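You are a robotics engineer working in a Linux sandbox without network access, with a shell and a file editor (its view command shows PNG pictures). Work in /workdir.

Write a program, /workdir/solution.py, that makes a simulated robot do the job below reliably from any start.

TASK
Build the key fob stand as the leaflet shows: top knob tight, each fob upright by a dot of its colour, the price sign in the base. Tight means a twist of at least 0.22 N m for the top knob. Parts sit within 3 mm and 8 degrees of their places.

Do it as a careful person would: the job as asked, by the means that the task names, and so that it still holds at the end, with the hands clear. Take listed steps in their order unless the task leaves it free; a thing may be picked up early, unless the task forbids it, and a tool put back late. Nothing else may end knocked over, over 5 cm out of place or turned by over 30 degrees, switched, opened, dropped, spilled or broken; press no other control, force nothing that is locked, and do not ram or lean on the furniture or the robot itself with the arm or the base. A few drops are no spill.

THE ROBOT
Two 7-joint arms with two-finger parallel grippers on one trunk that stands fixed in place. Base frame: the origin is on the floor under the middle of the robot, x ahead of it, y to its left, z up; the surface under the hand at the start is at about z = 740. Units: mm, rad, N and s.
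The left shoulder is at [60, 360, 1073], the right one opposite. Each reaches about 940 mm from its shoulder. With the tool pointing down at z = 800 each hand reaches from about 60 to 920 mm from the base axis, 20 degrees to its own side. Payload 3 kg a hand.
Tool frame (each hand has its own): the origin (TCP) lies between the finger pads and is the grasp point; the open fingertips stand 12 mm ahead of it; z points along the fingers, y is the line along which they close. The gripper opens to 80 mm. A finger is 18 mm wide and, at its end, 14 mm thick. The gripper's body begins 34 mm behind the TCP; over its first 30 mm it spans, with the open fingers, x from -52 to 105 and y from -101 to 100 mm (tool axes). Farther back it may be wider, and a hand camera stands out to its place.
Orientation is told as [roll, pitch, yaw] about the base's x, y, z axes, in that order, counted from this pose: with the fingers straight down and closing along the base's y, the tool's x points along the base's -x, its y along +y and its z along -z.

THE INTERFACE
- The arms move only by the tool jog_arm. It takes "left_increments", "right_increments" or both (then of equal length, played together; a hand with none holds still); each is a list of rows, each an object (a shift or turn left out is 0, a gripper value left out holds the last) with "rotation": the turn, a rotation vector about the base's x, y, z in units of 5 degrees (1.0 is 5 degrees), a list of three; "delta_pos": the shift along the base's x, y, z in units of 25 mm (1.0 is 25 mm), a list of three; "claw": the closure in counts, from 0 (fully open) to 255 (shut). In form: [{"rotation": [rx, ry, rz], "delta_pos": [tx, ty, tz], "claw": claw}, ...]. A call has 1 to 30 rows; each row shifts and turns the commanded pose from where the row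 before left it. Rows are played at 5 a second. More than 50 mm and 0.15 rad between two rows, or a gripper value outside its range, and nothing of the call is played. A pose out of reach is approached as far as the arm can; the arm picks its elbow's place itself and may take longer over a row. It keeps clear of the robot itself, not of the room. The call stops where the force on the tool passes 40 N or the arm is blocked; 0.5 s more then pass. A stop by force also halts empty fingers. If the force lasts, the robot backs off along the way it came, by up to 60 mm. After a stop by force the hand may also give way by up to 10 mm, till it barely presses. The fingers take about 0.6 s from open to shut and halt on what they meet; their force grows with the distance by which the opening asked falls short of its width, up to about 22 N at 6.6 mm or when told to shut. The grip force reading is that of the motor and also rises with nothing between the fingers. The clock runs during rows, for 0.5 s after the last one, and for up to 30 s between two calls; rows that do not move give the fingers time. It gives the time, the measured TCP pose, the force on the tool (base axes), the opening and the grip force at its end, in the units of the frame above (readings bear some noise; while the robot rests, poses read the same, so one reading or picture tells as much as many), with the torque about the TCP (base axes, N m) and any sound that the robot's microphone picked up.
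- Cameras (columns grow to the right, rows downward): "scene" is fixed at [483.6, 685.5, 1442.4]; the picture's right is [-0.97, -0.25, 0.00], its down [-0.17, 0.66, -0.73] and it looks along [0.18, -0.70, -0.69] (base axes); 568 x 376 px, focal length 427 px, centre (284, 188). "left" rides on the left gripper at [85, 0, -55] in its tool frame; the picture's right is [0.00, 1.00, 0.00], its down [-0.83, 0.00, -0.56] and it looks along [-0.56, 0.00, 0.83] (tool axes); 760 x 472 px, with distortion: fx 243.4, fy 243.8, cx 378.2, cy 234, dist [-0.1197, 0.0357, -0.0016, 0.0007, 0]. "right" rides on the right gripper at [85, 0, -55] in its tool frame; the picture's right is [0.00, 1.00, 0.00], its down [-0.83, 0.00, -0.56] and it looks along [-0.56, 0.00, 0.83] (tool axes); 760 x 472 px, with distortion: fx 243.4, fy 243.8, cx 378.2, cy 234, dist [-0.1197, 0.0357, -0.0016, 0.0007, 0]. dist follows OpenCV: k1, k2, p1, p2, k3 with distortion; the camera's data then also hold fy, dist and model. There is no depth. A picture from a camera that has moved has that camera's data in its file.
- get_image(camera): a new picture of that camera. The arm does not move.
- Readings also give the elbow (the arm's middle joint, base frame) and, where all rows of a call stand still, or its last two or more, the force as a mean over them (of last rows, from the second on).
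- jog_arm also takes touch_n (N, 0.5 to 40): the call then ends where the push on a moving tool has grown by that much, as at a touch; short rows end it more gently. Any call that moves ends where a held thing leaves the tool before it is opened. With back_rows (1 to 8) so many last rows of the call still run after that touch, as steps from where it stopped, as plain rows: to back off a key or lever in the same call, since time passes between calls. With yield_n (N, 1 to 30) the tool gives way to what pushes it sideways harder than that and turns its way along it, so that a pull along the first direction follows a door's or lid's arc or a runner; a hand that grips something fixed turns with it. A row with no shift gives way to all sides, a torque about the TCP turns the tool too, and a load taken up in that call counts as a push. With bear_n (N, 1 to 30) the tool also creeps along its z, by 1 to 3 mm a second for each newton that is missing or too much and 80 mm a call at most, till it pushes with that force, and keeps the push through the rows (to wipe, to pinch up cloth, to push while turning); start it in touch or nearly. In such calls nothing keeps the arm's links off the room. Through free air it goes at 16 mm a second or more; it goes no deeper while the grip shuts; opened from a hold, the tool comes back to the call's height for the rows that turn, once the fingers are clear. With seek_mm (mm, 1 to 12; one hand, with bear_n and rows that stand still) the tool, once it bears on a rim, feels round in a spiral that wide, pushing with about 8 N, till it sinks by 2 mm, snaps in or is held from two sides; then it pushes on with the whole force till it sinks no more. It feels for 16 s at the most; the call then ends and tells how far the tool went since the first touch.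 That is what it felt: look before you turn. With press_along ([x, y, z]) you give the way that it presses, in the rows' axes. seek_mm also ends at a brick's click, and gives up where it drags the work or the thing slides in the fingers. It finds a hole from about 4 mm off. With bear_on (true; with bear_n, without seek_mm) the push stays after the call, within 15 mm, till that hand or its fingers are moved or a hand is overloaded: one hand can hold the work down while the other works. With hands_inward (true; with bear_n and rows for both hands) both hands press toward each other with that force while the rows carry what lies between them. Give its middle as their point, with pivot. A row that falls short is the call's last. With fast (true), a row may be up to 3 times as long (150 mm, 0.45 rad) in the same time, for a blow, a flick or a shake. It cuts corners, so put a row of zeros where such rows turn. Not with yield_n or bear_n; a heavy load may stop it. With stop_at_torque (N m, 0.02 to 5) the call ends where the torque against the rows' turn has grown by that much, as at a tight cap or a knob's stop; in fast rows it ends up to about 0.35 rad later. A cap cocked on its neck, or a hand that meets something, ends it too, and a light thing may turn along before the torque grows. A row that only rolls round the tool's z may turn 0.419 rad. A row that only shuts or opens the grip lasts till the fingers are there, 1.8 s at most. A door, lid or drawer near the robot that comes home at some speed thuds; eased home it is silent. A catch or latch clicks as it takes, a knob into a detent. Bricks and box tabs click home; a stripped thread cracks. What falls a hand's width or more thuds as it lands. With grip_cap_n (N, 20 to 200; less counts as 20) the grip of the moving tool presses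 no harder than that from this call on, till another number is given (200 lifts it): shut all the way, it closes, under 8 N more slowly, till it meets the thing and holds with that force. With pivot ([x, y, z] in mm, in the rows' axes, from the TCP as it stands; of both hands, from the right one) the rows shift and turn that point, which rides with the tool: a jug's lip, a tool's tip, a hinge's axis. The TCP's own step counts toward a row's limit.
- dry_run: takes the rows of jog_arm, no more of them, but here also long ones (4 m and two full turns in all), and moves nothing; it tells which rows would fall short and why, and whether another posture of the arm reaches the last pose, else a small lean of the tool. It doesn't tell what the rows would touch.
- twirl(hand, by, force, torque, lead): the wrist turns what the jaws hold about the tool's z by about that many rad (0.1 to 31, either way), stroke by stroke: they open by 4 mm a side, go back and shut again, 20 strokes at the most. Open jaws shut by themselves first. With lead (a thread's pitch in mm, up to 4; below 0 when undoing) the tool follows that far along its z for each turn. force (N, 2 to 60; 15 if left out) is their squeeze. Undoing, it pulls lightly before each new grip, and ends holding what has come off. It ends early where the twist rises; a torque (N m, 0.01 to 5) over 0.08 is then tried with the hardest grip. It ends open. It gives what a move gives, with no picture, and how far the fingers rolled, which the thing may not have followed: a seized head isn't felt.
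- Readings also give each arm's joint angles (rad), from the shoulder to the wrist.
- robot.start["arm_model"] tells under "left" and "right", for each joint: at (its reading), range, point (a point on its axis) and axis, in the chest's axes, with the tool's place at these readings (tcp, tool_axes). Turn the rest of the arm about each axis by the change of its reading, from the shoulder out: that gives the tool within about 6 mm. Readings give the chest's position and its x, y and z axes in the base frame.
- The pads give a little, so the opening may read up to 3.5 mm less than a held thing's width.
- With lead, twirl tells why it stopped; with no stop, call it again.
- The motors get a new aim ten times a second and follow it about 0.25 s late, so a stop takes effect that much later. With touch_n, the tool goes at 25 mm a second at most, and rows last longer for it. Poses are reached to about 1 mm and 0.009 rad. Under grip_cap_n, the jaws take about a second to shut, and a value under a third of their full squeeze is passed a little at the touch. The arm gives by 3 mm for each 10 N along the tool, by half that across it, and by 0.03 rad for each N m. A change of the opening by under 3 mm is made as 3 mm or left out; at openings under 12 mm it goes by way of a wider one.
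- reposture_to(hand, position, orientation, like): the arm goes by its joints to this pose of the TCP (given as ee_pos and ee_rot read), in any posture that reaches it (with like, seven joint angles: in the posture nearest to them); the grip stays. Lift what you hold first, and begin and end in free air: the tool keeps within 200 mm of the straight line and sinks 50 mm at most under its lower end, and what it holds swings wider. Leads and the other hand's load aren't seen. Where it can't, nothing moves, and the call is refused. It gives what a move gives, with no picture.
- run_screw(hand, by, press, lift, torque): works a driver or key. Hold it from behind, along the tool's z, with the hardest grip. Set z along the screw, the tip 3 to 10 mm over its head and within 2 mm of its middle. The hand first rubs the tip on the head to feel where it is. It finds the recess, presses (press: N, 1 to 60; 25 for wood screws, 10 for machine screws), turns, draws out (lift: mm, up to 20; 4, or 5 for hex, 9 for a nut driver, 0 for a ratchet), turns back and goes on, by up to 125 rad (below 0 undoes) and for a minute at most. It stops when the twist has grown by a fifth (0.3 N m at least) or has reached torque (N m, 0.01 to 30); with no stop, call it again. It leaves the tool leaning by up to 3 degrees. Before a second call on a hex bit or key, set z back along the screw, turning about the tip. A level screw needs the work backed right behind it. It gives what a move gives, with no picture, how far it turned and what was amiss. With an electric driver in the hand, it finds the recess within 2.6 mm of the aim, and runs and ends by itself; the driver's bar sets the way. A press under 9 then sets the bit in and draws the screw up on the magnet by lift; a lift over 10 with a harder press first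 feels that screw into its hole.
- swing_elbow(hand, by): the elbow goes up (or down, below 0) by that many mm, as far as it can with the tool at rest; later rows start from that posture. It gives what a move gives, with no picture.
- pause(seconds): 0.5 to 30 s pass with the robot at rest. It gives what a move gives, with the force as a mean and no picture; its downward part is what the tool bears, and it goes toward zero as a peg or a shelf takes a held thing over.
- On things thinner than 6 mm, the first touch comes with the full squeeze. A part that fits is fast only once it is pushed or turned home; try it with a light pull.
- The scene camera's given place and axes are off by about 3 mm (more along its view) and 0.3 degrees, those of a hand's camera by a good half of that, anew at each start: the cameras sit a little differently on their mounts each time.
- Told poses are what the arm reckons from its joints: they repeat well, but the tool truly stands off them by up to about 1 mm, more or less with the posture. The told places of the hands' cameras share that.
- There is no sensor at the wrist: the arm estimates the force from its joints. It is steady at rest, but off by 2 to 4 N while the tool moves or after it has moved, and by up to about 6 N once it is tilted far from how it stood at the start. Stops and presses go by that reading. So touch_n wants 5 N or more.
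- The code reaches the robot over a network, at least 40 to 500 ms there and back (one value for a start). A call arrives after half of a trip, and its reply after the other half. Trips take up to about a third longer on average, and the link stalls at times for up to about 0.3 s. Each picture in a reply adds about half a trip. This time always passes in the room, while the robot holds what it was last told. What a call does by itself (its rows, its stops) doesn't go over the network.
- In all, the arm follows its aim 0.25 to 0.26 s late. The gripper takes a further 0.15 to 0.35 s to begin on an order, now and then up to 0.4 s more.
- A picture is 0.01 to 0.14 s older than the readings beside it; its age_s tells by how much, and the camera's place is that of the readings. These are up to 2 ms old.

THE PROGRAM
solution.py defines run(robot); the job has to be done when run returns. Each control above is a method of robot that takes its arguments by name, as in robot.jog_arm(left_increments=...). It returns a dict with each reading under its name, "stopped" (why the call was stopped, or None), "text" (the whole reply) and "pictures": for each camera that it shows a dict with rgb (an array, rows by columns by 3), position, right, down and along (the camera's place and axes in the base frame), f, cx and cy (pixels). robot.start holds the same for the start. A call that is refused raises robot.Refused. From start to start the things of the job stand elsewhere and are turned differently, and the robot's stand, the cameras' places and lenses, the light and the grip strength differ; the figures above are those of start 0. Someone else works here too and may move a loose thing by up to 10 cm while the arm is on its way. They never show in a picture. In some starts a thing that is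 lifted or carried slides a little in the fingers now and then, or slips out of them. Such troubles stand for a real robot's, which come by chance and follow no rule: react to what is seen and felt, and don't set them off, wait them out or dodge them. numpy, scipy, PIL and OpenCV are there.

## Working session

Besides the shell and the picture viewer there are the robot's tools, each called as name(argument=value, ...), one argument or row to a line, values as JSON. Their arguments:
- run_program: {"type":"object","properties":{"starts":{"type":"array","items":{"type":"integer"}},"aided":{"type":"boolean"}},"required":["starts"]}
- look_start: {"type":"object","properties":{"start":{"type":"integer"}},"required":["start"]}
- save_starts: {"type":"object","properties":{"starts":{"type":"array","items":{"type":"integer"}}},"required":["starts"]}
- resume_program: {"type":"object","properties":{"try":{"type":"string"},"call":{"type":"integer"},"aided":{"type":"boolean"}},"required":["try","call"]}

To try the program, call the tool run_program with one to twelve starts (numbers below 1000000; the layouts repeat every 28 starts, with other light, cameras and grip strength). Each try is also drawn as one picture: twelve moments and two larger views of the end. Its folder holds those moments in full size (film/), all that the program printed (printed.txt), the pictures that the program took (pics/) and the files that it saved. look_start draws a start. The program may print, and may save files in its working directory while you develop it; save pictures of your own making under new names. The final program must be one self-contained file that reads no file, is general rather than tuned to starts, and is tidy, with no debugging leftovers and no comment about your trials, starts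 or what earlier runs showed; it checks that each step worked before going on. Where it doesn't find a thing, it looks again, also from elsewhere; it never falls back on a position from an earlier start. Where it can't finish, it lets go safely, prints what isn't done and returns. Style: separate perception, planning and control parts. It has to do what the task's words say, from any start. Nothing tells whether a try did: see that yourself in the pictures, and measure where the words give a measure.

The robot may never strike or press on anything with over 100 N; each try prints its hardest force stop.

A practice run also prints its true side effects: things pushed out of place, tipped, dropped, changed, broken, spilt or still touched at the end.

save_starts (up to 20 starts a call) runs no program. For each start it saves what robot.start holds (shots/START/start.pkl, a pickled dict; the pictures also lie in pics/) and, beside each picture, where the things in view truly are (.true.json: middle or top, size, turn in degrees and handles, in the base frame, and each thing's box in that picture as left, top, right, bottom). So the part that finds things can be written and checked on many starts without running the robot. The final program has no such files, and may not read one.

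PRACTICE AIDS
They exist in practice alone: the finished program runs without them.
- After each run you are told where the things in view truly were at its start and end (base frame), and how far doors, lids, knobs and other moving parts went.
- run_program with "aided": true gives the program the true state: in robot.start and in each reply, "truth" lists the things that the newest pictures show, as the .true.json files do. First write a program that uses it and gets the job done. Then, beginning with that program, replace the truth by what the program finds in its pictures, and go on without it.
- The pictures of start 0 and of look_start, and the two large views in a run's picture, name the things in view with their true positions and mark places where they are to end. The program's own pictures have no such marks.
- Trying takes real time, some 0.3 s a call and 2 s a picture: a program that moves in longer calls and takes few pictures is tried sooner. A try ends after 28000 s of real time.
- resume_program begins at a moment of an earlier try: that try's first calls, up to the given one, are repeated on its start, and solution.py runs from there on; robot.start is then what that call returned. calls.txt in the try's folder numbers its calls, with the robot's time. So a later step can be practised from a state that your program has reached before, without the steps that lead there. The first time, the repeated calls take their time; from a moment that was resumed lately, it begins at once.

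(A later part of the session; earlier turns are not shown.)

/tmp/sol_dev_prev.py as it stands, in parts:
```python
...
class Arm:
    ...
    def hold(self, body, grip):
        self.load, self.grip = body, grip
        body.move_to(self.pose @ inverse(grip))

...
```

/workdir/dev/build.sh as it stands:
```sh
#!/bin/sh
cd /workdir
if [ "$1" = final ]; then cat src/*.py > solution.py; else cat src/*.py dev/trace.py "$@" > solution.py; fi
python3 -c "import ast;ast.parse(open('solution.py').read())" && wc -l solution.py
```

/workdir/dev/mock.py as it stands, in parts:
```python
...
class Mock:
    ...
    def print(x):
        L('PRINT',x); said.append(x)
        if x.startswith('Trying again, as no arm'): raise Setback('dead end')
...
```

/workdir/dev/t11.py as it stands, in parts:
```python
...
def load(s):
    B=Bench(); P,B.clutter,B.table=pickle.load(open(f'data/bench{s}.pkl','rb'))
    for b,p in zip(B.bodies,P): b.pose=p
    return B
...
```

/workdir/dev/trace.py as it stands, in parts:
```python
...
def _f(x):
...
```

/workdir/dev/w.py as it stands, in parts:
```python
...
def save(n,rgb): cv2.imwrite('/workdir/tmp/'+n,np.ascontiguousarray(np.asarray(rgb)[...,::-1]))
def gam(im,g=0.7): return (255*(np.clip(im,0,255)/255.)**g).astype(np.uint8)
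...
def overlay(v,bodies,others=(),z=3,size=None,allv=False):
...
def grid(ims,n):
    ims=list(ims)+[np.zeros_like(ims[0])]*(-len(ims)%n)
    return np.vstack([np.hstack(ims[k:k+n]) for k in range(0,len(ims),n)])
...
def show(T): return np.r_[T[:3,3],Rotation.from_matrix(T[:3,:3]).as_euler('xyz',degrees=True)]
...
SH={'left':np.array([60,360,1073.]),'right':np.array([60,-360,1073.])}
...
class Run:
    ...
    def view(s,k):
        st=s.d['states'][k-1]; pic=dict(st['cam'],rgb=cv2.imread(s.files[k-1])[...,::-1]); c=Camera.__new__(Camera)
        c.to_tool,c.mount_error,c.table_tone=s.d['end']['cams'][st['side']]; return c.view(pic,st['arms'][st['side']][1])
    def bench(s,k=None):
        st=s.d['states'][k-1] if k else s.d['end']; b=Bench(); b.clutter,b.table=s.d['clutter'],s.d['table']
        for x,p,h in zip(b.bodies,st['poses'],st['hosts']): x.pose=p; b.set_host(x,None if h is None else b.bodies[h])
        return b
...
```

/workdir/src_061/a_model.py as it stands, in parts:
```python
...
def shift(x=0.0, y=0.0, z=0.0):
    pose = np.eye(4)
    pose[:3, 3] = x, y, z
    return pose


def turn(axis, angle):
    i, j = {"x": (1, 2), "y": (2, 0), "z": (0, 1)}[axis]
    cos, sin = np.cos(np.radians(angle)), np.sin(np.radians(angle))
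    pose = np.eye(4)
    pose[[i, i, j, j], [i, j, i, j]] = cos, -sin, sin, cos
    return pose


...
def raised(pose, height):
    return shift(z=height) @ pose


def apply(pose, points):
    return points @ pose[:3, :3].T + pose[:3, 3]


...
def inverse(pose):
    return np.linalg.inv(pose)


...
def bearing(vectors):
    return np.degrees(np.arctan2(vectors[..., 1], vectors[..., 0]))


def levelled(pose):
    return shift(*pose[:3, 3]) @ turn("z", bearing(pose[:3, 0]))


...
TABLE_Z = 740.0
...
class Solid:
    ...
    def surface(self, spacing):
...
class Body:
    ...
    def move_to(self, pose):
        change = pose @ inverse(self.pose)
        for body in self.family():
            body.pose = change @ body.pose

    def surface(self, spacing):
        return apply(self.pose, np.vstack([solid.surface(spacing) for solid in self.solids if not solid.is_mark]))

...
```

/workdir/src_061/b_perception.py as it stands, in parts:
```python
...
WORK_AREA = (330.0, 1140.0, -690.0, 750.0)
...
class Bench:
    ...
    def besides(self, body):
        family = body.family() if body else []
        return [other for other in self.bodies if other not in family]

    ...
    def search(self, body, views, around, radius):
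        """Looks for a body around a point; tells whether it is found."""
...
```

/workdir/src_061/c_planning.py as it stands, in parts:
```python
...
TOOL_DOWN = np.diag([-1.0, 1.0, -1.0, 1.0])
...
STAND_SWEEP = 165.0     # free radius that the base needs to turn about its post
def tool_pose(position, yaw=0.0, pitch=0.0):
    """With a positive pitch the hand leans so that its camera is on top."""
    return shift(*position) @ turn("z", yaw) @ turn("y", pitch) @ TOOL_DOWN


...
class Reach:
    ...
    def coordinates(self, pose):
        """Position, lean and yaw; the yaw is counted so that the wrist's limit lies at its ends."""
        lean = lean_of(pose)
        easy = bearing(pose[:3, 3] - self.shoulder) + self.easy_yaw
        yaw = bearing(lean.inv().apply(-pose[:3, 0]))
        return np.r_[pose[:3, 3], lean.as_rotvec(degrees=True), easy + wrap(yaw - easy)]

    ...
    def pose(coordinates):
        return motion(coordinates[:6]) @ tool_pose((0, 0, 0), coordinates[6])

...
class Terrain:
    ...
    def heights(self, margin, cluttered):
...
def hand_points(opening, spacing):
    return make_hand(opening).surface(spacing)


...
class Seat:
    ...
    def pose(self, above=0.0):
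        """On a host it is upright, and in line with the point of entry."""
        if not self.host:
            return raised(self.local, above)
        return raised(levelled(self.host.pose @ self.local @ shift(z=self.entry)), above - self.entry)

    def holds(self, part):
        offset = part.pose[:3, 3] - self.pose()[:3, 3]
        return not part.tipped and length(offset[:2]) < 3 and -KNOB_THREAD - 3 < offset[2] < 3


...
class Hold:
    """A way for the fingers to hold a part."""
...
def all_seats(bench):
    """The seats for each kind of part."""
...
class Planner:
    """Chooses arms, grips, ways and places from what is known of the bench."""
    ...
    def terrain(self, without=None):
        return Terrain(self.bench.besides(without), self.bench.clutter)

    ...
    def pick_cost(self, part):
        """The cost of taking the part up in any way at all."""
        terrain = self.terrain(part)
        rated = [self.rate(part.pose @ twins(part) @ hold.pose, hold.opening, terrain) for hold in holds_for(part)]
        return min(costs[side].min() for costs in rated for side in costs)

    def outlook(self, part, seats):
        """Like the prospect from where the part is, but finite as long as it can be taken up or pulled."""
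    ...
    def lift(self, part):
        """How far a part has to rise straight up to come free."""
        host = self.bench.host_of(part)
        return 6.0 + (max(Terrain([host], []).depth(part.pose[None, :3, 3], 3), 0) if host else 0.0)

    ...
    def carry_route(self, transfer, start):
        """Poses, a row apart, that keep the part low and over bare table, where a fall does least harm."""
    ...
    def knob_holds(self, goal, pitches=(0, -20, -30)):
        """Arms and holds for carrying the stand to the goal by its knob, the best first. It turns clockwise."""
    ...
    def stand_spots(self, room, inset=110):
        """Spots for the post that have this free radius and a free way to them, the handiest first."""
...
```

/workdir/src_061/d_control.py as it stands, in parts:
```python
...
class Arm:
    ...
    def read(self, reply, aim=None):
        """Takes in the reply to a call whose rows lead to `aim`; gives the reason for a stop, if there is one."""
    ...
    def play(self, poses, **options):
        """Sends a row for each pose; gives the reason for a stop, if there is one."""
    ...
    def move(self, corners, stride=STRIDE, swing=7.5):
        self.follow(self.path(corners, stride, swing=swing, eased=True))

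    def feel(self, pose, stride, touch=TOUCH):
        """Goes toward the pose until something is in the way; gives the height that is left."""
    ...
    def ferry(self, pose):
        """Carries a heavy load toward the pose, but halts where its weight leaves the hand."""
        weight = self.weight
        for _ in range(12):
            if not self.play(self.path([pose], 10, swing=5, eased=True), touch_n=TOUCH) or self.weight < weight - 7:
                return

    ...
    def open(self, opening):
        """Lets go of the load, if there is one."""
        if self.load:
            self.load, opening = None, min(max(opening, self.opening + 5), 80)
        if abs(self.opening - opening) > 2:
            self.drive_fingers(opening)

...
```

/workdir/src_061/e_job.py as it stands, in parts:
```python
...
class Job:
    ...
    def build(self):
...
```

```bash
cd /workdir && cat > dev/routes.py <<'E'
exec(open('/workdir/dev/w.py').read())
from scipy.spatial import cKDTree
def carry_of(R,k):
    """transfer and start for the carry that ended at picture k"""
    st=R.d['states'][k-1]; side=st['side']; pose,w,li,grip=st['arms'][side]
    if li is None: return None
    s0=R.d['states'][k-2]
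    if s0['arms'][side][2] is not None: return None
    b=R.bench(k); part=b.bodies[li]
    if part is b.base: return None
    b0=R.bench(k-1); p0=b0.bodies[li]; P=Planner(b0,SH); lift=P.lift(p0)
    part.move_to(raised(p0.pose if p0.tipped else levelled(p0.pose),0))
    P=Planner(b,SH)
    class T: pass
    t=T(); t.part=part; t.side=side; t.hold=Hold(grip,round(w+1)); t.ready_pose=lambda:pose
    return P,t,raised(part.pose@grip,lift)
def gaps(P,t,way,n=3):
    reach=P.reach[t.side]
    C=np.array([reach.coordinates(p) for p in way]); C=np.array([np.interp(np.arange(0,len(C)-1+1e-6,1/n),range(len(C)),c) for c in C.T]).T
    poses=np.array([reach.pose(c) for c in C])
    hand=hand_points(round(t.hold.width),5); load=apply(inverse(t.part.pose@t.hold.pose),t.part.surface(4))
    others=[x for x in P.bench.besides(t.part)]
    pts=[x.surface(3) for x in others]; who=np.concatenate([[i]*len(p) for i,p in enumerate(pts)]); tree=cKDTree(np.vstack(pts))
    out=[]
    for p in poses:
        row=[]
        for Q in (hand,load):
            d,i=tree.query(apply(p,Q),distance_upper_bound=60); j=d.argmin()
            row.append((d[j],others[who[i[j]]] if d[j]<60 else None,Q[j]))
        out.append((p,*row))
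    return out
E
cat > tmp/a.py <<'E'
exec(open('/workdir/dev/routes.py').read())
R=Run('061_start219'); P,t,start=carry_of(R,47); way=[start]+P.carry_route(t,start); print(len(way), P.bench.bodies[9].middle)
for p,h,l in gaps(P,t,way,1):
    print(show(p@TOOL_DOWN).round(),'hand %.0f'%h[0],h[1] and (h[1].name,P.bench.bodies.index(h[1])),h[2].round(),'load %.0f'%l[0],l[1] and l[1].name)
E
python3 tmp/a.py
```

```text
36 [591.52  77.01 821.01]
[ 471. -141.  799.   -0.  -24.  -15.] hand 12 ('green fob', 17) [ -2. -41. -10.] load 6 rack
[ 471. -137.  799.   -0.  -24.  -15.] hand 16 ('green fob', 17) [ -2. -41. -10.] load 6 rack
[ 471. -123.  799.   -0.  -24.  -15.] hand 24 ('green fob', 17) [-12. -78. -34.] load 6 rack
[ 476. -104.  799.   -0.  -24.  -15.] hand 24 ('green fob', 17) [-12. -98. -34.] load 6 rack
[490. -85. 799.  -0. -24. -15.] hand 25 ('green fob', 17) [  -2. -103.  -34.] load 6 rack
[510. -66. 799.  -0. -24. -15.] hand 30 ('rack', 1) [  9. -28.  12.] load 6 rack
[524. -47. 799.  -0. -24. -15.] hand 27 ('blue fob', 14) [ -16. -103.  -34.] load 6 rack
[524. -29. 799.   0. -24. -16.] hand 30 ('red fob', 9) [-21. 103. -34.] load 19 rack
[515. -10. 799.   1. -22. -21.] hand 33 ('red fob', 9) [-21. 103. -34.] load 35 rack
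[510.   9. 799.   2. -20. -27.] hand 31 ('red fob', 9) [-21. 103. -34.] load 53 rack
[510.  28. 799.   3. -19. -33.] hand 28 ('red fob', 9) [-21.  98. -34.] load 56 large tier
[510.  46. 799.   3. -17. -39.] hand 29 ('red fob', 9) [-21.  83. -34.] load 53 large tier
[510.  65. 799.   3. -15. -45.] hand 32 ('red fob', 9) [-21.  74. -34.] load 51 large tier
[510.  84. 799.   3. -14. -51.] hand 34 ('large tier', 4) [-10.  41. -10.] load 52 large tier
[510. 103. 799.   3. -13. -56.] hand 36 ('large tier', 4) [-10.  41. -10.] load 54 large tier
[515. 122. 799.   2. -12. -62.] hand 36 ('large tier', 4) [-10.  41. -10.] load 55 large tier
[529. 142. 799.   1. -12. -68.] hand 32 ('large tier', 4) [-10.  41. -10.] load 49 large tier
[544. 162. 799.   0. -11. -74.] hand 30 ('red fob', 11) [-21. 103. -34.] load 43 base
[554. 182. 802.  -0. -11. -80.] hand 33 ('base', 0) [ 9. 28. 12.] load 34 base
[568. 202. 809.  -1. -12. -86.] hand 33 ('base', 0) [ 9. 28. 12.] load 22 base
[588. 222. 809.  -2. -12. -90.] hand 34 ('base', 0) [ 0. 28. 12.] load 16 base
[607. 242. 802.  -2. -12. -91.] hand 34 ('base', 0) [-9. 28. 12.] load 34 base
[627. 262. 799.  -2. -12. -91.] hand 47 ('base', 0) [ -9. -23.  12.] load 54 base
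[646. 276. 799.  -2. -12. -91.] hand inf None [ -21. -103. -100.] load inf None
[666. 282. 799.  -2. -12. -91.] hand inf None [ -21. -103. -100.] load inf None
[685. 282. 799.  -2. -12. -91.] hand inf None [ -21. -103. -100.] load inf None
[705. 276. 799.  -2. -12. -93.] hand inf None [ -21. -103. -100.] load inf None
[725. 262. 799.  -3. -13. -97.] hand 51 ('base', 0) [-9. 28. 12.] load 59 base
[ 744.  242.  802.   -3.  -14. -103.] hand 38 ('base', 0) [-9. 19. 12.] load 40 base
[ 764.  222.  809.   -3.  -16. -109.] hand 40 ('base', 0) [ -9. -14.  12.] load 26 base
[ 780.  202.  816.   -3.  -17. -115.] hand 43 ('base', 0) [  4. -23.  12.] load 21 base
[ 780.  182.  826.   -3.  -19. -121.] hand 49 ('large tier', 4) [ -9. -28.  12.] load 28 base
[ 764.  162.  840.   -2.  -20. -127.] hand 40 ('large tier', 4) [ -9. -14.  12.] load 34 large tier
[ 744.  142.  850.   -1.  -22. -133.] hand 32 ('red fob', 11) [ -9. -28.  12.] load 13 large tier
[ 730.  126.  854.   -0.  -24. -137.] hand 20 ('red fob', 11) [ -9. -28.  12.] load 15 large tier
[ 724.  122.  854.    0.  -24. -139.] hand 16 ('small tier', 6) [ -9. -14.  -6.] load 15 large tier
```

```bash
cd /workdir && grep -E "^ ?(269|274|275|276) " runs/061_start219/log.txt | cut -c1-220; cat dev/mkresume.py
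```

```text
 269   709  jog l 21  [ 470.9 -140.8  832.7] [  0.1 -24.  -14.7] F [ 0.2  0.8 -0.9] Tz 0.12 w 41.9 q [ 0.361  0.665  0.55   1.951 -1.25   0.552  1.581]   
 274   719  jog l 6  [ 473.2 -141.2  798.5] [  0.1 -24.  -15.2] F [ 1.  -0.2 -1.3] Tz 0.34 w 26.9 q [ 0.403  0.737  0.492  1.913 -1.321  0.52   1.634]   
 275   726  jog l 30  [779.4 202.4 816.1] [  -3.6  -17.2 -114.2] F [ 2.8 -1.3 -0.5] Tz 0.06 w 26.9 q [-0.389  1.285  0.97   1.112 -0.693  1.251 -1.585]   
 276   728  jog l 5  [724.5 121.5 853.5] [   0.   -24.1 -138.9] F [ 0.9 -0.6 -0.4] Tz 0.15 w 26.9 q [-0.384  1.269  1.105  1.215 -0.681  1.361 -1.847]   
"""mkresume.py RUN PIC 'code run instead of the survey' ['stop condition']: builds solution.py for resume_program"""
import sys,pickle,base64,zlib,os,glob
run,k,code=sys.argv[1],int(sys.argv[2]),sys.argv[3]; stop=sys.argv[4] if len(sys.argv)>4 else 'False'
d=pickle.load(open(f'/workdir/runs/{run}/states.pkl','rb')); st=d['states'][k-1]; st.pop('cam'); st['cams']=d['end']['cams']
s0=pickle.load(open('/workdir/shots/0/start.pkl','rb'))
for p in s0['pictures'].values(): p.pop('rgb')
blob=base64.b64encode(zlib.compress(pickle.dumps((s0,st,d['clutter'],d['table']))))
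open('/workdir/tmp/resume.py','w').write(f'''
import base64, zlib
_s0, _st, _clutter, _table = pickle.loads(zlib.decompress(base64.b64decode({blob!r})))
_spy = _Spy.__init__
def _spy2(s, r): _spy(s, r); s.start = _s0 | {{a: b for a, b in r.start.items() if a != 'pictures'}}
_Spy.__init__ = _spy2
def _lay(job, part, attitudes):
    """stages a part: sets it down gently in one of these attitudes"""
    t = job.choose(job.planner.transfers(part, job.planner.table_seats(part, attitudes)))
    job.carry_out(job.arms[t.side], t); job.note_lost(part)
def _lying(part): return [a for a in resting_attitudes(part, True) if tilt(a[0]) > 6]
def _restore(job):
    b = job.bench; b.clutter, b.table = _clutter, _table
    for x, p, h in zip(b.bodies, _st['poses'], _st['hosts']): x.pose = p; b.set_host(x, None if h is None else b.bodies[h])
    for s, a in job.arms.items(): a.camera.to_tool, a.camera.mount_error, a.camera.table_tone = _st['cams'][s]
    for i, x in enumerate(b.bodies):
        if x in b.parts and i not in _st['todo']: job.seated[x] = min(job.seats[x.name], key=lambda s: length(s.pose()[:3, 3] - x.pose[:3, 3]))
    job.knob_tight = _st['tight']
    exec({code!r}, globals() | dict(job=job, b=b))
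Job.survey = _restore
_next = Job.next_step
def _next2(job):
    b = job.bench
    if {stop}: raise KeyboardInterrupt
    _next(job)
Job.next_step = _next2
_build = Job.build
def _build2(job):
    try: _build(job)
    except KeyboardInterrupt: print('practice step done')
Job.build = _build2
''')
os.system('/workdir/dev/build.sh /workdir/tmp/resume.py')
```

```bash
cd /workdir && cat dev/build.sh; cat > tmp/mk.py <<'E'
exec(open('/workdir/dev/routes.py').read())
import os
R=Run('061_start219'); P,t,start=carry_of(R,47); start[:3,3]=(473.2,-141.2,798.5); way=P.carry_route(t,start)
open('tmp/resume.py','w').write(f'''
_way=[np.array(p) for p in {[p.tolist() for p in way]!r}]
import base64
def run(robot):
    _s0=pickle.load(open('/workdir/shots/0/start.pkl','rb')) if 0 else None
    class A(Arm):
        def __init__(s,robot,side):
            s.robot,s.side=robot,side; s.load=None; s.read(robot.start); s.aim=s.pose; s.shoulder=np.array([60,360 if side=='left' else -360,1073.])
    l,r=A(robot,'left'),A(robot,'right')
    r.move([tool_pose((760,-330,1000),100,-20)]); r.move([tool_pose((700,-230,930),100,-35)])
    i=0
    for n in {eval(sys.argv[1])!r}:
        s=l.play(_way[i:n]); i=n; builtins.print(n,s,_f(l.pose)); robot.get_image(camera='right')
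''')
os.system('dev/build.sh /workdir/tmp/resume.py')
E
python3 tmp/mk.py "[6,8,9,10,11,12,13,14,16,18,22]"
```

```text
#!/bin/sh
cd /workdir
if [ "$1" = final ]; then cat src/*.py > solution.py; else cat src/*.py dev/trace.py "$@" > solution.py; fi
python3 -c "import ast;ast.parse(open('solution.py').read())" && wc -l solution.py
2547 solution.py
```

resume_program(
  try="061_start219",
  call=274,
)

```text
start 219: the program ran to its end; ended at 745 s after 24 calls; force stops 0; side effects: stand blue0 is still touched; picture: runs/062_start219/film.png
truly, at the start (base frame, mm): stand base middle [660.0, 15.0, 847.0], turned -111.0 degrees; short sleeve middle [631.0, 306.0, 750.0], turned 103.0 degrees; long sleeve middle [513.0, 163.0, 767.0], turned -58.0 degrees; orange sleeve middle [625.0, 214.0, 762.0], turned 21.0 degrees; large tier middle [818.0, 231.0, 755.0], turned 8.0 degrees; small tier middle [756.0, -256.0, 755.0], turned 163.0 degrees; red key fob middle [487.0, -81.0, 778.0], turned -105.0 degrees; blue key fob middle [472.0, -141.0, 778.0], turned -105.0 degrees; red key fob middle [526.0, -91.0, 778.0], turned -105.0 degrees; blue key fob middle [510.0, -151.0, 778.0], turned -105.0 degrees; red key fob middle [565.0, -101.0, 778.0], turned -105.0 degrees; blue key fob middle [549.0, -161.0, 778.0], turned -105.0 degrees; red key fob middle [603.0, -112.0, 778.0], turned -105.0 degrees; blue key fob middle [588.0, -172.0, 778.0], turned -105.0 degrees; green key fob middle [456.0, -201.0, 778.0], turned -105.0 degrees; green key fob middle [494.0, -211.0, 778.0], turned -105.0 degrees
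truly, at the end (base frame, mm): stand base middle [670.0, 102.0, 847.0], turned 176.0 degrees; short sleeve middle [668.0, 71.0, 774.0], turned 25.0 degrees; long sleeve middle [668.0, 71.0, 841.0], turned -137.0 degrees; orange sleeve middle [668.0, 72.0, 920.0], turned -58.0 degrees; large tier middle [668.0, 72.0, 799.0], turned -94.0 degrees; small tier middle [668.0, 71.0, 883.0], turned 86.0 degrees; red key fob middle [592.0, 92.0, 816.0], turned -94.0 degrees; blue key fob middle [628.0, 264.0, 795.0], turned 179.0 degrees; red key fob middle [744.0, 66.0, 822.0], turned -94.0 degrees; blue key fob middle [510.0, -151.0, 778.0], turned -105.0 degrees; red key fob middle [673.0, 148.0, 822.0], turned 176.0 degrees; blue key fob middle [549.0, -161.0, 778.0], turned -105.0 degrees; red key fob middle [662.0, -5.0, 822.0], turned 176.0 degrees; blue key fob middle [588.0, -172.0, 778.0], turned -105.0 degrees; green key fob middle [456.0, -201.0, 778.0], turned -105.0 degrees; green key fob middle [494.0, -211.0, 778.0], turned -105.0 degrees
6  [521.  -46.9 798.4  -0.2 -24.  -14.3]
8  [511.8  -9.9 798.6   1.2 -22.2 -20.4]
9  [511.9   8.3 799.4   2.1 -20.7 -26.7]
10  [511.1  26.8 797.7   3.  -18.5 -32.8]
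11  [511.9  46.9 798.7   3.4 -17.  -38.8]
12  [512.1  66.  798.1   3.4 -15.7 -44.8]
13  [512.3  83.6 798.1   3.2 -14.1 -50.6]
14  [511.1 103.  798.6   2.7 -12.9 -56.4]
16  [531.8 141.1 799.    0.8 -11.7 -68. ]
18  [555.3 181.2 802.3  -0.5 -11.3 -79.5]
22  [627.7 261.7 798.7  -2.1 -12.2 -91.1]
```

```bash
cd /workdir && ls runs/062_start219/pics | tail -24 | tr '\n' ' '; cat > tmp/a.py <<'E'
exec(open('/workdir/dev/w.py').read())
fs=sorted(glob.glob('runs/062_start219/pics/*right.png'))[-11:]
ims=[gam(cv2.resize(cv2.imread(f)[...,::-1][190:430,130:450],None,fx=1.33,fy=1.33,interpolation=cv2.INTER_CUBIC))[::-1,::-1] for f in fs[:9]]
save('a.png',grid(ims,3))
E
python3 tmp/a.py
```

```text
322_right.json 322_right.png 324_right.json 324_right.png 326_right.json 326_right.png 328_right.json 328_right.png 330_right.json 330_right.png 332_right.json 332_right.png 334_right.json 334_right.png 336_right.json 336_right.png 338_right.json 338_right.png 340_right.json 340_right.png 342_right.json 342_right.png 
```

View /workdir/tmp/a.png

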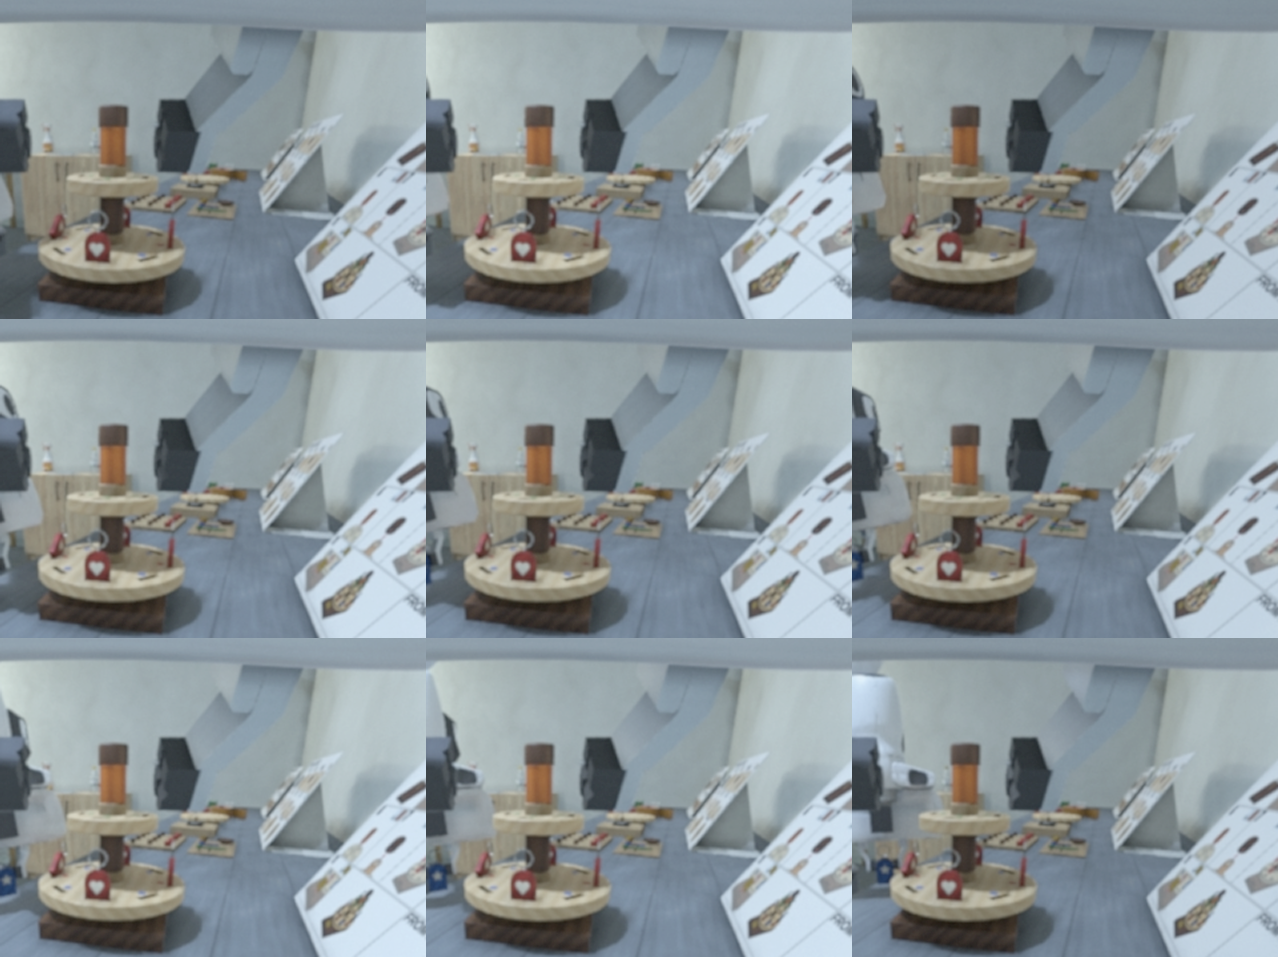

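```bash
cd /workdir && cat > tmp/a.py <<'E'
exec(open('/workdir/dev/w.py').read())
R=Run('061_start219'); ims=[]
for k in (39,40,41,42,43,44,45,46):
    b=R.bench(k+1 if k==42 else k); v=R.view(k); f=b.bodies[9]
    im=overlay(v,[f],b.bodies,size=300).copy(); cv2.putText(im,str(k),(5,20),0,0.7,(255,255,0),2); ims.append(im)
save('a.png',grid(ims,4))
E
python3 tmp/a.py; W=170 dev/lg 061_start219 230 247 all
```

```text
230 > shift_stand right H([0.4 -0.2 219.] z[0. 0. -1.] w36+14) [666.9 73.8 740. 0. 0. -95.5]
231 jog r 30 [687.5 3.9 990.8] [-0.1 -0.1 112.8] F [-0.2 -2.3 -0.1] Tz 0.03 w 41.9 
232 jog r 1 [687.2 4.4 985.5] [-0.1 -0.1 112.7] F [0.6 -1.4 0.4] Tz 0.02 w 41.9 
233 jog r 1 [687.4 4.3 985.7] [0.4 -0.1 112.7] F [0.2 -2.1 0.7] Tz -0.06 w 49.9 
234 pic 41 right
234 fit refine base pic 41 [687.7 3.9 738.8 0.1 -0.1 -20.4] d [0.72 0.06 -0.61 0.03 -0.16 0.08] sup 0.86 pres 0.55
235 jog r 1 [688.6 3.5 985.6] [-0.1 -0.1 112.7] F [-0.2 -0.6 0.5] Tz -0.09 w 49.9 
236 jog r 6 {t9} [687.7 4.2 958.4] [-0.1 -0.1 112.8] F [0.7 -0.9 0.8] Tz 0.03 w 49.9 
236 = feel [687.9 3.5 957.8 0. 0. 112.7] -> 0.55
237 jog r 1 [687.5 3.9 958.9] [0. -0.1 112.8] F [-2.8 -3.5 2.9] Tz -0.10 w 34.9 
238 jog r 5 [688.5 4.2 973.9] [-0.2 0. 112.8] F [1. 0.9 1.3] Tz -0.29 w 34.1 
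239 jog r 19 {t6.0} [686.2 9.1 973.7] [0. 0.1 108.6] F [-0.3 1.1 1.5] Tz -0.11 w 34.1 STOP 4  touch
240 jog r 18 {t6.0} [668.6 72.4 973.7] [0.1 0. 38.4] F [1.3 -3.5 0.2] Tz 0.08 w 34.1 
241 jog r 6 {t14} [668.6 72.4 973.7] [0. -0.2 38.3] F [1.1 -2.5 0.4] Tz -0.01 w 34.1 STOP 5  touch
241 = feel [668.6 72.4 955.7 0.1 0. 38.4] -> 18.00
242 jog r 1 [668.6 72.4 973.6] [0. -0.2 37.8] F [0.5 -3.2 0.8] Tz -0.12 w 50.1 
243 jog r 5 [668.5 72.5 998.6] [0. -0.2 37.8] F [1.2 -1.5 -0.8] Tz -0.21 w 50.1 
244 jog r 10 [579. 9.3 967.7] [-0.2 0. 34.9] F [0.9 -1.5 1.2] Tz 0.01 w 50.1 
245 pic 42 right
245 fit refine base pic 42 [668.6 71.5 739.5 0.1 -0.1 -93.9] d [0.07 -0.93 -0.49 -0.11 -0.09 0.87] sup 0.84 pres 0.89
247 = choose -> T(right red fob c9.0 pick[603.3 -111.2 782.3 -0.1 -26.8 165.5] place[663. -4.3 826.4 0. -27. 86.2] drop0)
```

View /workdir/tmp/a.png

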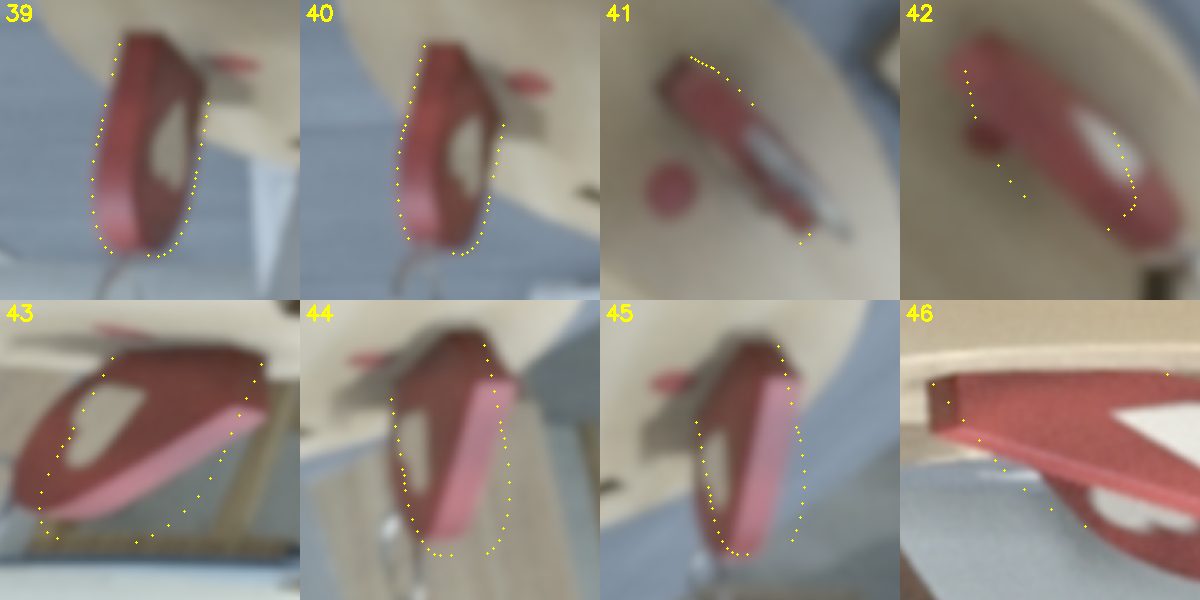

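```bash
cd /workdir && cat > tmp/a.py <<'E'
exec(open('/workdir/dev/w.py').read())
R=Run('061_start219'); b=R.bench(85); P=Planner(b,SH); f=[x for x in b.fobs if x.tipped][0]
S=all_seats(b)['green fob']; seats=[s for s in S if not any(s.holds(x) for x in b.fobs)]
print(show(f.pose),[s.pose()[:3,3] for s in seats], b.table.reshape(-1,2).min(0), b.table.reshape(-1,2).max(0))
print('outlook',P.outlook(f,seats),'pick',P.pick_cost(f))
sp=P.stand_spots(STAND_SWEEP); print('sweep',np.array(sp)); print('any',np.array(P.stand_spots(0)).round().tolist())
start=b.base.pose
for s in sp[:4]:
    row=[]
    for a in range(0,286,40):
        g=shift(*s,TABLE_Z)@turn('z',bearing(start[:3,0])-a); k=len(P.knob_holds(g)); b.base.move_to(g); row.append('%d/%.0f'%(k,P.outlook(f,seats))); b.base.move_to(start)
    print(s,row)
H=P.terrain().heights(0,True); im=np.clip((H-740)*2+60*(H>740),0,255).astype(np.uint8); im=np.dstack([im]*3).copy()
cv2.polylines(im,[np.int32((b.table.reshape(-1,2)-WORK_AREA[::2])[:,::-1])],True,(255,0,0),1); save('a.png',im[::-1,::-1]); print(WORK_AREA)
E
python3 tmp/a.py; grep -n "SLOT_DEPTH" src/a_model.py | head -3
cat > tmp/mk.py <<'E'
import os,sys
open('tmp/resume.py','w').write(f'''
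def run(robot):
    class A(Arm):
        def __init__(s,robot,side):
            s.robot,s.side=robot,side; s.load=None; s.read(robot.start); s.aim=s.pose; s.shoulder=np.array([60,360 if side=='left' else -360,1073.])
    l,r=A(robot,'left'),A(robot,'right')
    def say(t): builtins.print(t,_f(r.pose),'%.1f %.1f'%(r.weight,r.opening)); robot.get_image(camera='scene')
    r.move([raised(r.aim,{sys.argv[1]})],10); say('lift')
    end=shift(668.6,72.4,r.aim[2,3])@turn('z',38.4)@TOOL_DOWN
    if {sys.argv[2]}: r.ferry(end); say('ferry')
    r.feel(raised(r.aim,-{sys.argv[1]}-3),3,14); say('down'); r.open(50); r.move([raised(r.aim,40)])
''')
os.system('dev/build.sh /workdir/tmp/resume.py')
E
python3 tmp/mk.py 15 0
```

```text
[ 535.9    26.52  743.5  -100.     90.      0.  ] [array([733.51, 302.3 , 871.05])] [ 431.51 -312.56] [912.64 389.34]
outlook 32.80833327770233 pick 1.8083332777023315
sweep [[633.63 223.97]
 [673.63 183.97]
 [693.63 133.97]
 [713.63  73.97]
 [683.63 233.97]
 [743.63  33.97]
 [723.63 173.97]
 [743.63 113.97]
 [673.63 283.97]
 [733.63 223.97]
 [773.63 153.97]
 [723.63 273.97]
 [783.63 203.97]
 [773.63 253.97]]
any [[604.0, 184.0], [634.0, 144.0], [644.0, 94.0], [634.0, 224.0], [664.0, 184.0], [684.0, 124.0], [644.0, 44.0], [694.0, 74.0], [694.0, 24.0], [714.0, 164.0], [684.0, 234.0], [734.0, 104.0], [744.0, 54.0], [674.0, 284.0], [734.0, 214.0], [764.0, 144.0], [724.0, 264.0], [744.0, 4.0], [784.0, 194.0], [784.0, 94.0], [774.0, 244.0], [814.0, 154.0], [824.0, 244.0], [794.0, 44.0]]
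[633.63 223.97] ['3/92', '3/92', '3/92', '3/92', '3/92', '3/92', '3/92', '1/92']
[673.63 183.97] ['3/92', '3/92', '3/92', '3/92', '3/92', '3/92', '3/92', '1/92']
[693.63 133.97] ['3/92', '3/92', '3/92', '3/92', '3/92', '3/92', '3/92', '1/92']
[713.63  73.97] ['3/92', '3/92', '3/92', '3/92', '3/92', '3/92', '2/92', '1/92']
(330.0, 1140.0, -690.0, 750.0)
243:DISC_THICKNESS, SLOT_DEPTH = 16.0, 12.0
245:SIGN_SLOT = shift(x=-118.0, z=BASE_THICKNESS - SLOT_DEPTH)
259:        box("bore", 7.7, 51, mark(SLOT_DEPTH), SIGN_SLOT),
2545 solution.py<sys>:0: UserWarning: Gimbal lock detected. Setting third angle to zero since it is not possible to uniquely determine all angles.
```

resume_program(
  try="061_start219",
  call=237,
)

```text
start 219: the program ran to its end; ended at 646 s after 6 calls; force stops 0; side effects: none; picture: runs/063_start219/film.png
truly, at the start (base frame, mm): stand base middle [660.0, 15.0, 847.0], turned -111.0 degrees; short sleeve middle [631.0, 306.0, 750.0], turned 103.0 degrees; long sleeve middle [513.0, 163.0, 767.0], turned -58.0 degrees; orange sleeve middle [625.0, 214.0, 762.0], turned 21.0 degrees; large tier middle [818.0, 231.0, 755.0], turned 8.0 degrees; small tier middle [756.0, -256.0, 755.0], turned 163.0 degrees; red key fob middle [487.0, -81.0, 778.0], turned -105.0 degrees; blue key fob middle [472.0, -141.0, 778.0], turned -105.0 degrees; red key fob middle [526.0, -91.0, 778.0], turned -105.0 degrees; blue key fob middle [510.0, -151.0, 778.0], turned -105.0 degrees; red key fob middle [565.0, -101.0, 778.0], turned -105.0 degrees; blue key fob middle [549.0, -161.0, 778.0], turned -105.0 degrees; red key fob middle [603.0, -112.0, 778.0], turned -105.0 degrees; blue key fob middle [588.0, -172.0, 778.0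], turned -105.0 degrees; green key fob middle [456.0, -201.0, 778.0], turned -105.0 degrees; green key fob middle [494.0, -211.0, 778.0], turned -105.0 degrees
truly, at the end (base frame, mm): stand base middle [661.0, 13.0, 847.0], turned -111.0 degrees; short sleeve middle [690.0, 2.0, 774.0], turned 98.0 degrees; long sleeve middle [690.0, 2.0, 841.0], turned -64.0 degrees; orange sleeve middle [689.0, 2.0, 920.0], turned 15.0 degrees; large tier middle [689.0, 2.0, 799.0], turned -20.0 degrees; small tier middle [690.0, 2.0, 883.0], turned 159.0 degrees; red key fob middle [663.0, -69.0, 822.0], turned -20.0 degrees; blue key fob middle [472.0, -141.0, 778.0], turned -105.0 degrees; red key fob middle [716.0, 73.0, 822.0], turned -20.0 degrees; blue key fob middle [510.0, -151.0, 778.0], turned -105.0 degrees; red key fob middle [618.0, 29.0, 822.0], turned -110.0 degrees; blue key fob middle [549.0, -161.0, 778.0], turned -105.0 degrees; red key fob middle [603.0, -112.0, 778.0], turned -105.0 degrees; blue key fob middle [588.0, -172.0, 778.0], turned -105.0 degrees; green key fob middle [456.0, -201.0, 778.0], turned -105.0 degrees; green key fob middle [494.0, -211.0, 778.0], turned -105.0 degrees
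lift [688.5   4.3 973.8  -0.2  -0.2 112.8] -0.4 34.1
down [688.5   4.2 973.8  -0.2  -0.1 112.9] -2.1 34.1
```

```bash
cd /workdir && cat > tmp/lifts.py <<'E'
import re,glob,numpy as np
def vs(s): return [np.array([float(x) for x in m.split()]) for m in re.findall(r'\[([-\d. e]*)\]',s)]
rows=[]
for f in sorted(glob.glob('runs/0[456]?_start*/log.txt')):
    L=open(f).read().split('\n')
    for i,l in enumerate(L):
        if '> shift_stand' in l:
            J=[x for x in L[i:i+40]]
            k=[n for n,x in enumerate(J) if '= feel' in x]
            if len(k)<2: continue
            M=[x for x in J[k[0]-1:k[1]+2] if ' jog ' in x]
            if len(M)<5: continue
            F=[vs(x)[2][2] for x in M]; W=[float(re.search(r' w ([\d.]+)',x).group(1)) for x in M]
            left=float(J[k[1]].split('->')[1])
            rows.append((f[5:17],l.split()[0],'knob' if 'w36' in l else 'post',F[0]-F[2],F[0]-F[3],W[1]-W[2],left,len(M),F[0],F[2]))
for kind in ('knob','post'):
    r=[x for x in rows if x[2]==kind]; a=np.array([x[3:] for x in r]); print(kind,len(r))
    for c,n in enumerate(('dF lift','dF ferry','dW','left','n','F0','F2')): print(' ',n,np.percentile(a[:,c],[0,2,5,25,50,75,95,98,100]).round(1))
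    for x in r:
        if x[3]<(6.5 if kind=='knob' else 2) or x[6]>7: print('  ',x[:2],np.round(x[3:],1))
E
python3 tmp/lifts.py; python3 tmp/mk.py 15 1
```

```text
knob 322
  dF lift [-0.5  8.8  9.7 10.9 11.8 12.5 13.6 14.2 15.2]
  dF ferry [-3.1  0.8  1.6  4.2 10.9 11.9 13.1 13.7 14.5]
  dW [0.  0.  0.  0.  0.  0.  0.4 0.4 4.3]
  left [ 0.1  2.4  2.6  3.   3.3  3.6  4.4  6.9 18.1]
  n [ 5.   5.   5.   5.   6.   6.   7.   7.6 12. ]
  F0 [-2.2 -1.5 -1.1  0.   0.7  1.6  2.5  3.   3.8]
  F2 [-14.7 -13.4 -13.1 -11.7 -11.  -10.1  -9.   -8.    1.3]
   ('051_start140', '471') [ 3.   3.7  1.4 18.1  6.   1.5 -1.5]
   ('055_start169', '512') [ 13.8   9.7   0.3   7.1   7.    1.6 -12.2]
   ('056_start174', '312') [ 1.  -0.3  3.6  0.1 12.   1.6  0.6]
   ('057_start174', '3') [ 13.2   0.9   0.   18.    6.    2.  -11.2]
   ('059_start189', '295') [ 10.6  11.4   0.5   8.6   8.    0.6 -10. ]
   ('060_start205', '440') [ 11.8  11.9   0.1   7.2   9.    0.5 -11.3]
   ('061_start217', '441') [ 1.  11.   4.3  6.8 10.  -0.2 -1.2]
   ('061_start219', '230') [-0.5 -0.7  0.8 18.   7.   0.8  1.3]
post 60
  dF lift [-4.2 -0.7  5.9  7.2  9.4 10.8 12.  12.6 12.7]
  dF ferry [-7.1 -5.8 -1.4  0.6  5.   9.4 11.4 11.8 12.8]
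  dW [0.  0.  0.  0.  0.  0.  0.  0.2 0.2]
  left [ 2.1  2.3  2.5  2.9  3.1  3.3  4.3 19.5 21.3]
  n [ 5.  5.  5.  5.  6.  6.  7.  7. 18.]
  F0 [-1.7 -1.6 -1.4 -0.4  0.3  1.2  2.2  2.8  3.3]
  F2 [-12.5 -12.1 -11.6 -10.3  -8.7  -7.2  -3.9   0.5   3.3]
   ('041_start92/', '133') [-1.5 -7.1  0.  21.3  6.  -0.4  1.1]
   ('056_start174', '62') [ 3.2  0.5  0.  19.8  6.   1.2 -2. ]
   ('060_start202', '61') [-4.2 -6.8  0.  18.3 18.  -0.9  3.3]
2545 solution.py
```

resume_program(
  try="061_start219",
  call=237,
)

```text
start 219: the program ran to its end; ended at 655 s after 10 calls; force stops 0; side effects: none; picture: runs/064_start219/film.png
truly, at the start (base frame, mm): stand base middle [660.0, 15.0, 847.0], turned -111.0 degrees; short sleeve middle [631.0, 306.0, 750.0], turned 103.0 degrees; long sleeve middle [513.0, 163.0, 767.0], turned -58.0 degrees; orange sleeve middle [625.0, 214.0, 762.0], turned 21.0 degrees; large tier middle [818.0, 231.0, 755.0], turned 8.0 degrees; small tier middle [756.0, -256.0, 755.0], turned 163.0 degrees; red key fob middle [487.0, -81.0, 778.0], turned -105.0 degrees; blue key fob middle [472.0, -141.0, 778.0], turned -105.0 degrees; red key fob middle [526.0, -91.0, 778.0], turned -105.0 degrees; blue key fob middle [510.0, -151.0, 778.0], turned -105.0 degrees; red key fob middle [565.0, -101.0, 778.0], turned -105.0 degrees; blue key fob middle [549.0, -161.0, 778.0], turned -105.0 degrees; red key fob middle [603.0, -112.0, 778.0], turned -105.0 degrees; blue key fob middle [588.0, -172.0, 778.0], turned -105.0 degrees; green key fob middle [456.0, -201.0, 778.0], turned -105.0 degrees; green key fob middle [494.0, -211.0, 778.0], turned -105.0 degrees
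truly, at the end (base frame, mm): stand base middle [671.0, 103.0, 847.0], turned 174.0 degrees; long sleeve middle [668.0, 72.0, 841.0], turned -139.0 degrees; orange sleeve middle [668.0, 73.0, 920.0], turned -60.0 degrees; large tier middle [668.0, 73.0, 799.0], turned -95.0 degrees; small tier middle [668.0, 73.0, 883.0], turned 84.0 degrees; red key fob middle [592.0, 80.0, 822.0], turned -95.0 degrees; blue key fob middle [472.0, -141.0, 778.0], turned -105.0 degrees; red key fob middle [744.0, 65.0, 822.0], turned -95.0 degrees; blue key fob middle [510.0, -151.0, 778.0], turned -105.0 degrees; red key fob middle [675.0, 149.0, 822.0], turned 175.0 degrees; blue key fob middle [549.0, -161.0, 778.0], turned -105.0 degrees; red key fob middle [603.0, -112.0, 778.0], turned -105.0 degrees; blue key fob middle [588.0, -172.0, 778.0], turned -105.0 degrees; green key fob middle [456.0, -201.0, 778.0], turned -105.0 degrees; green key fob middle [494.0, -211.0, 778.0], turned -105.0 degrees; green key fob middle [533.0, -221.0, 778.0], turned -105.0 degrees
lift [687.4   4.2 973.5   0.2  -0.2 112.8] 10.9 34.7
ferry [668.1  73.1 974.1   0.2   0.1  38.3] 11.2 34.7
down [668.1  73.  959.2   0.3  -0.3  38.4] 0.8 34.7
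```

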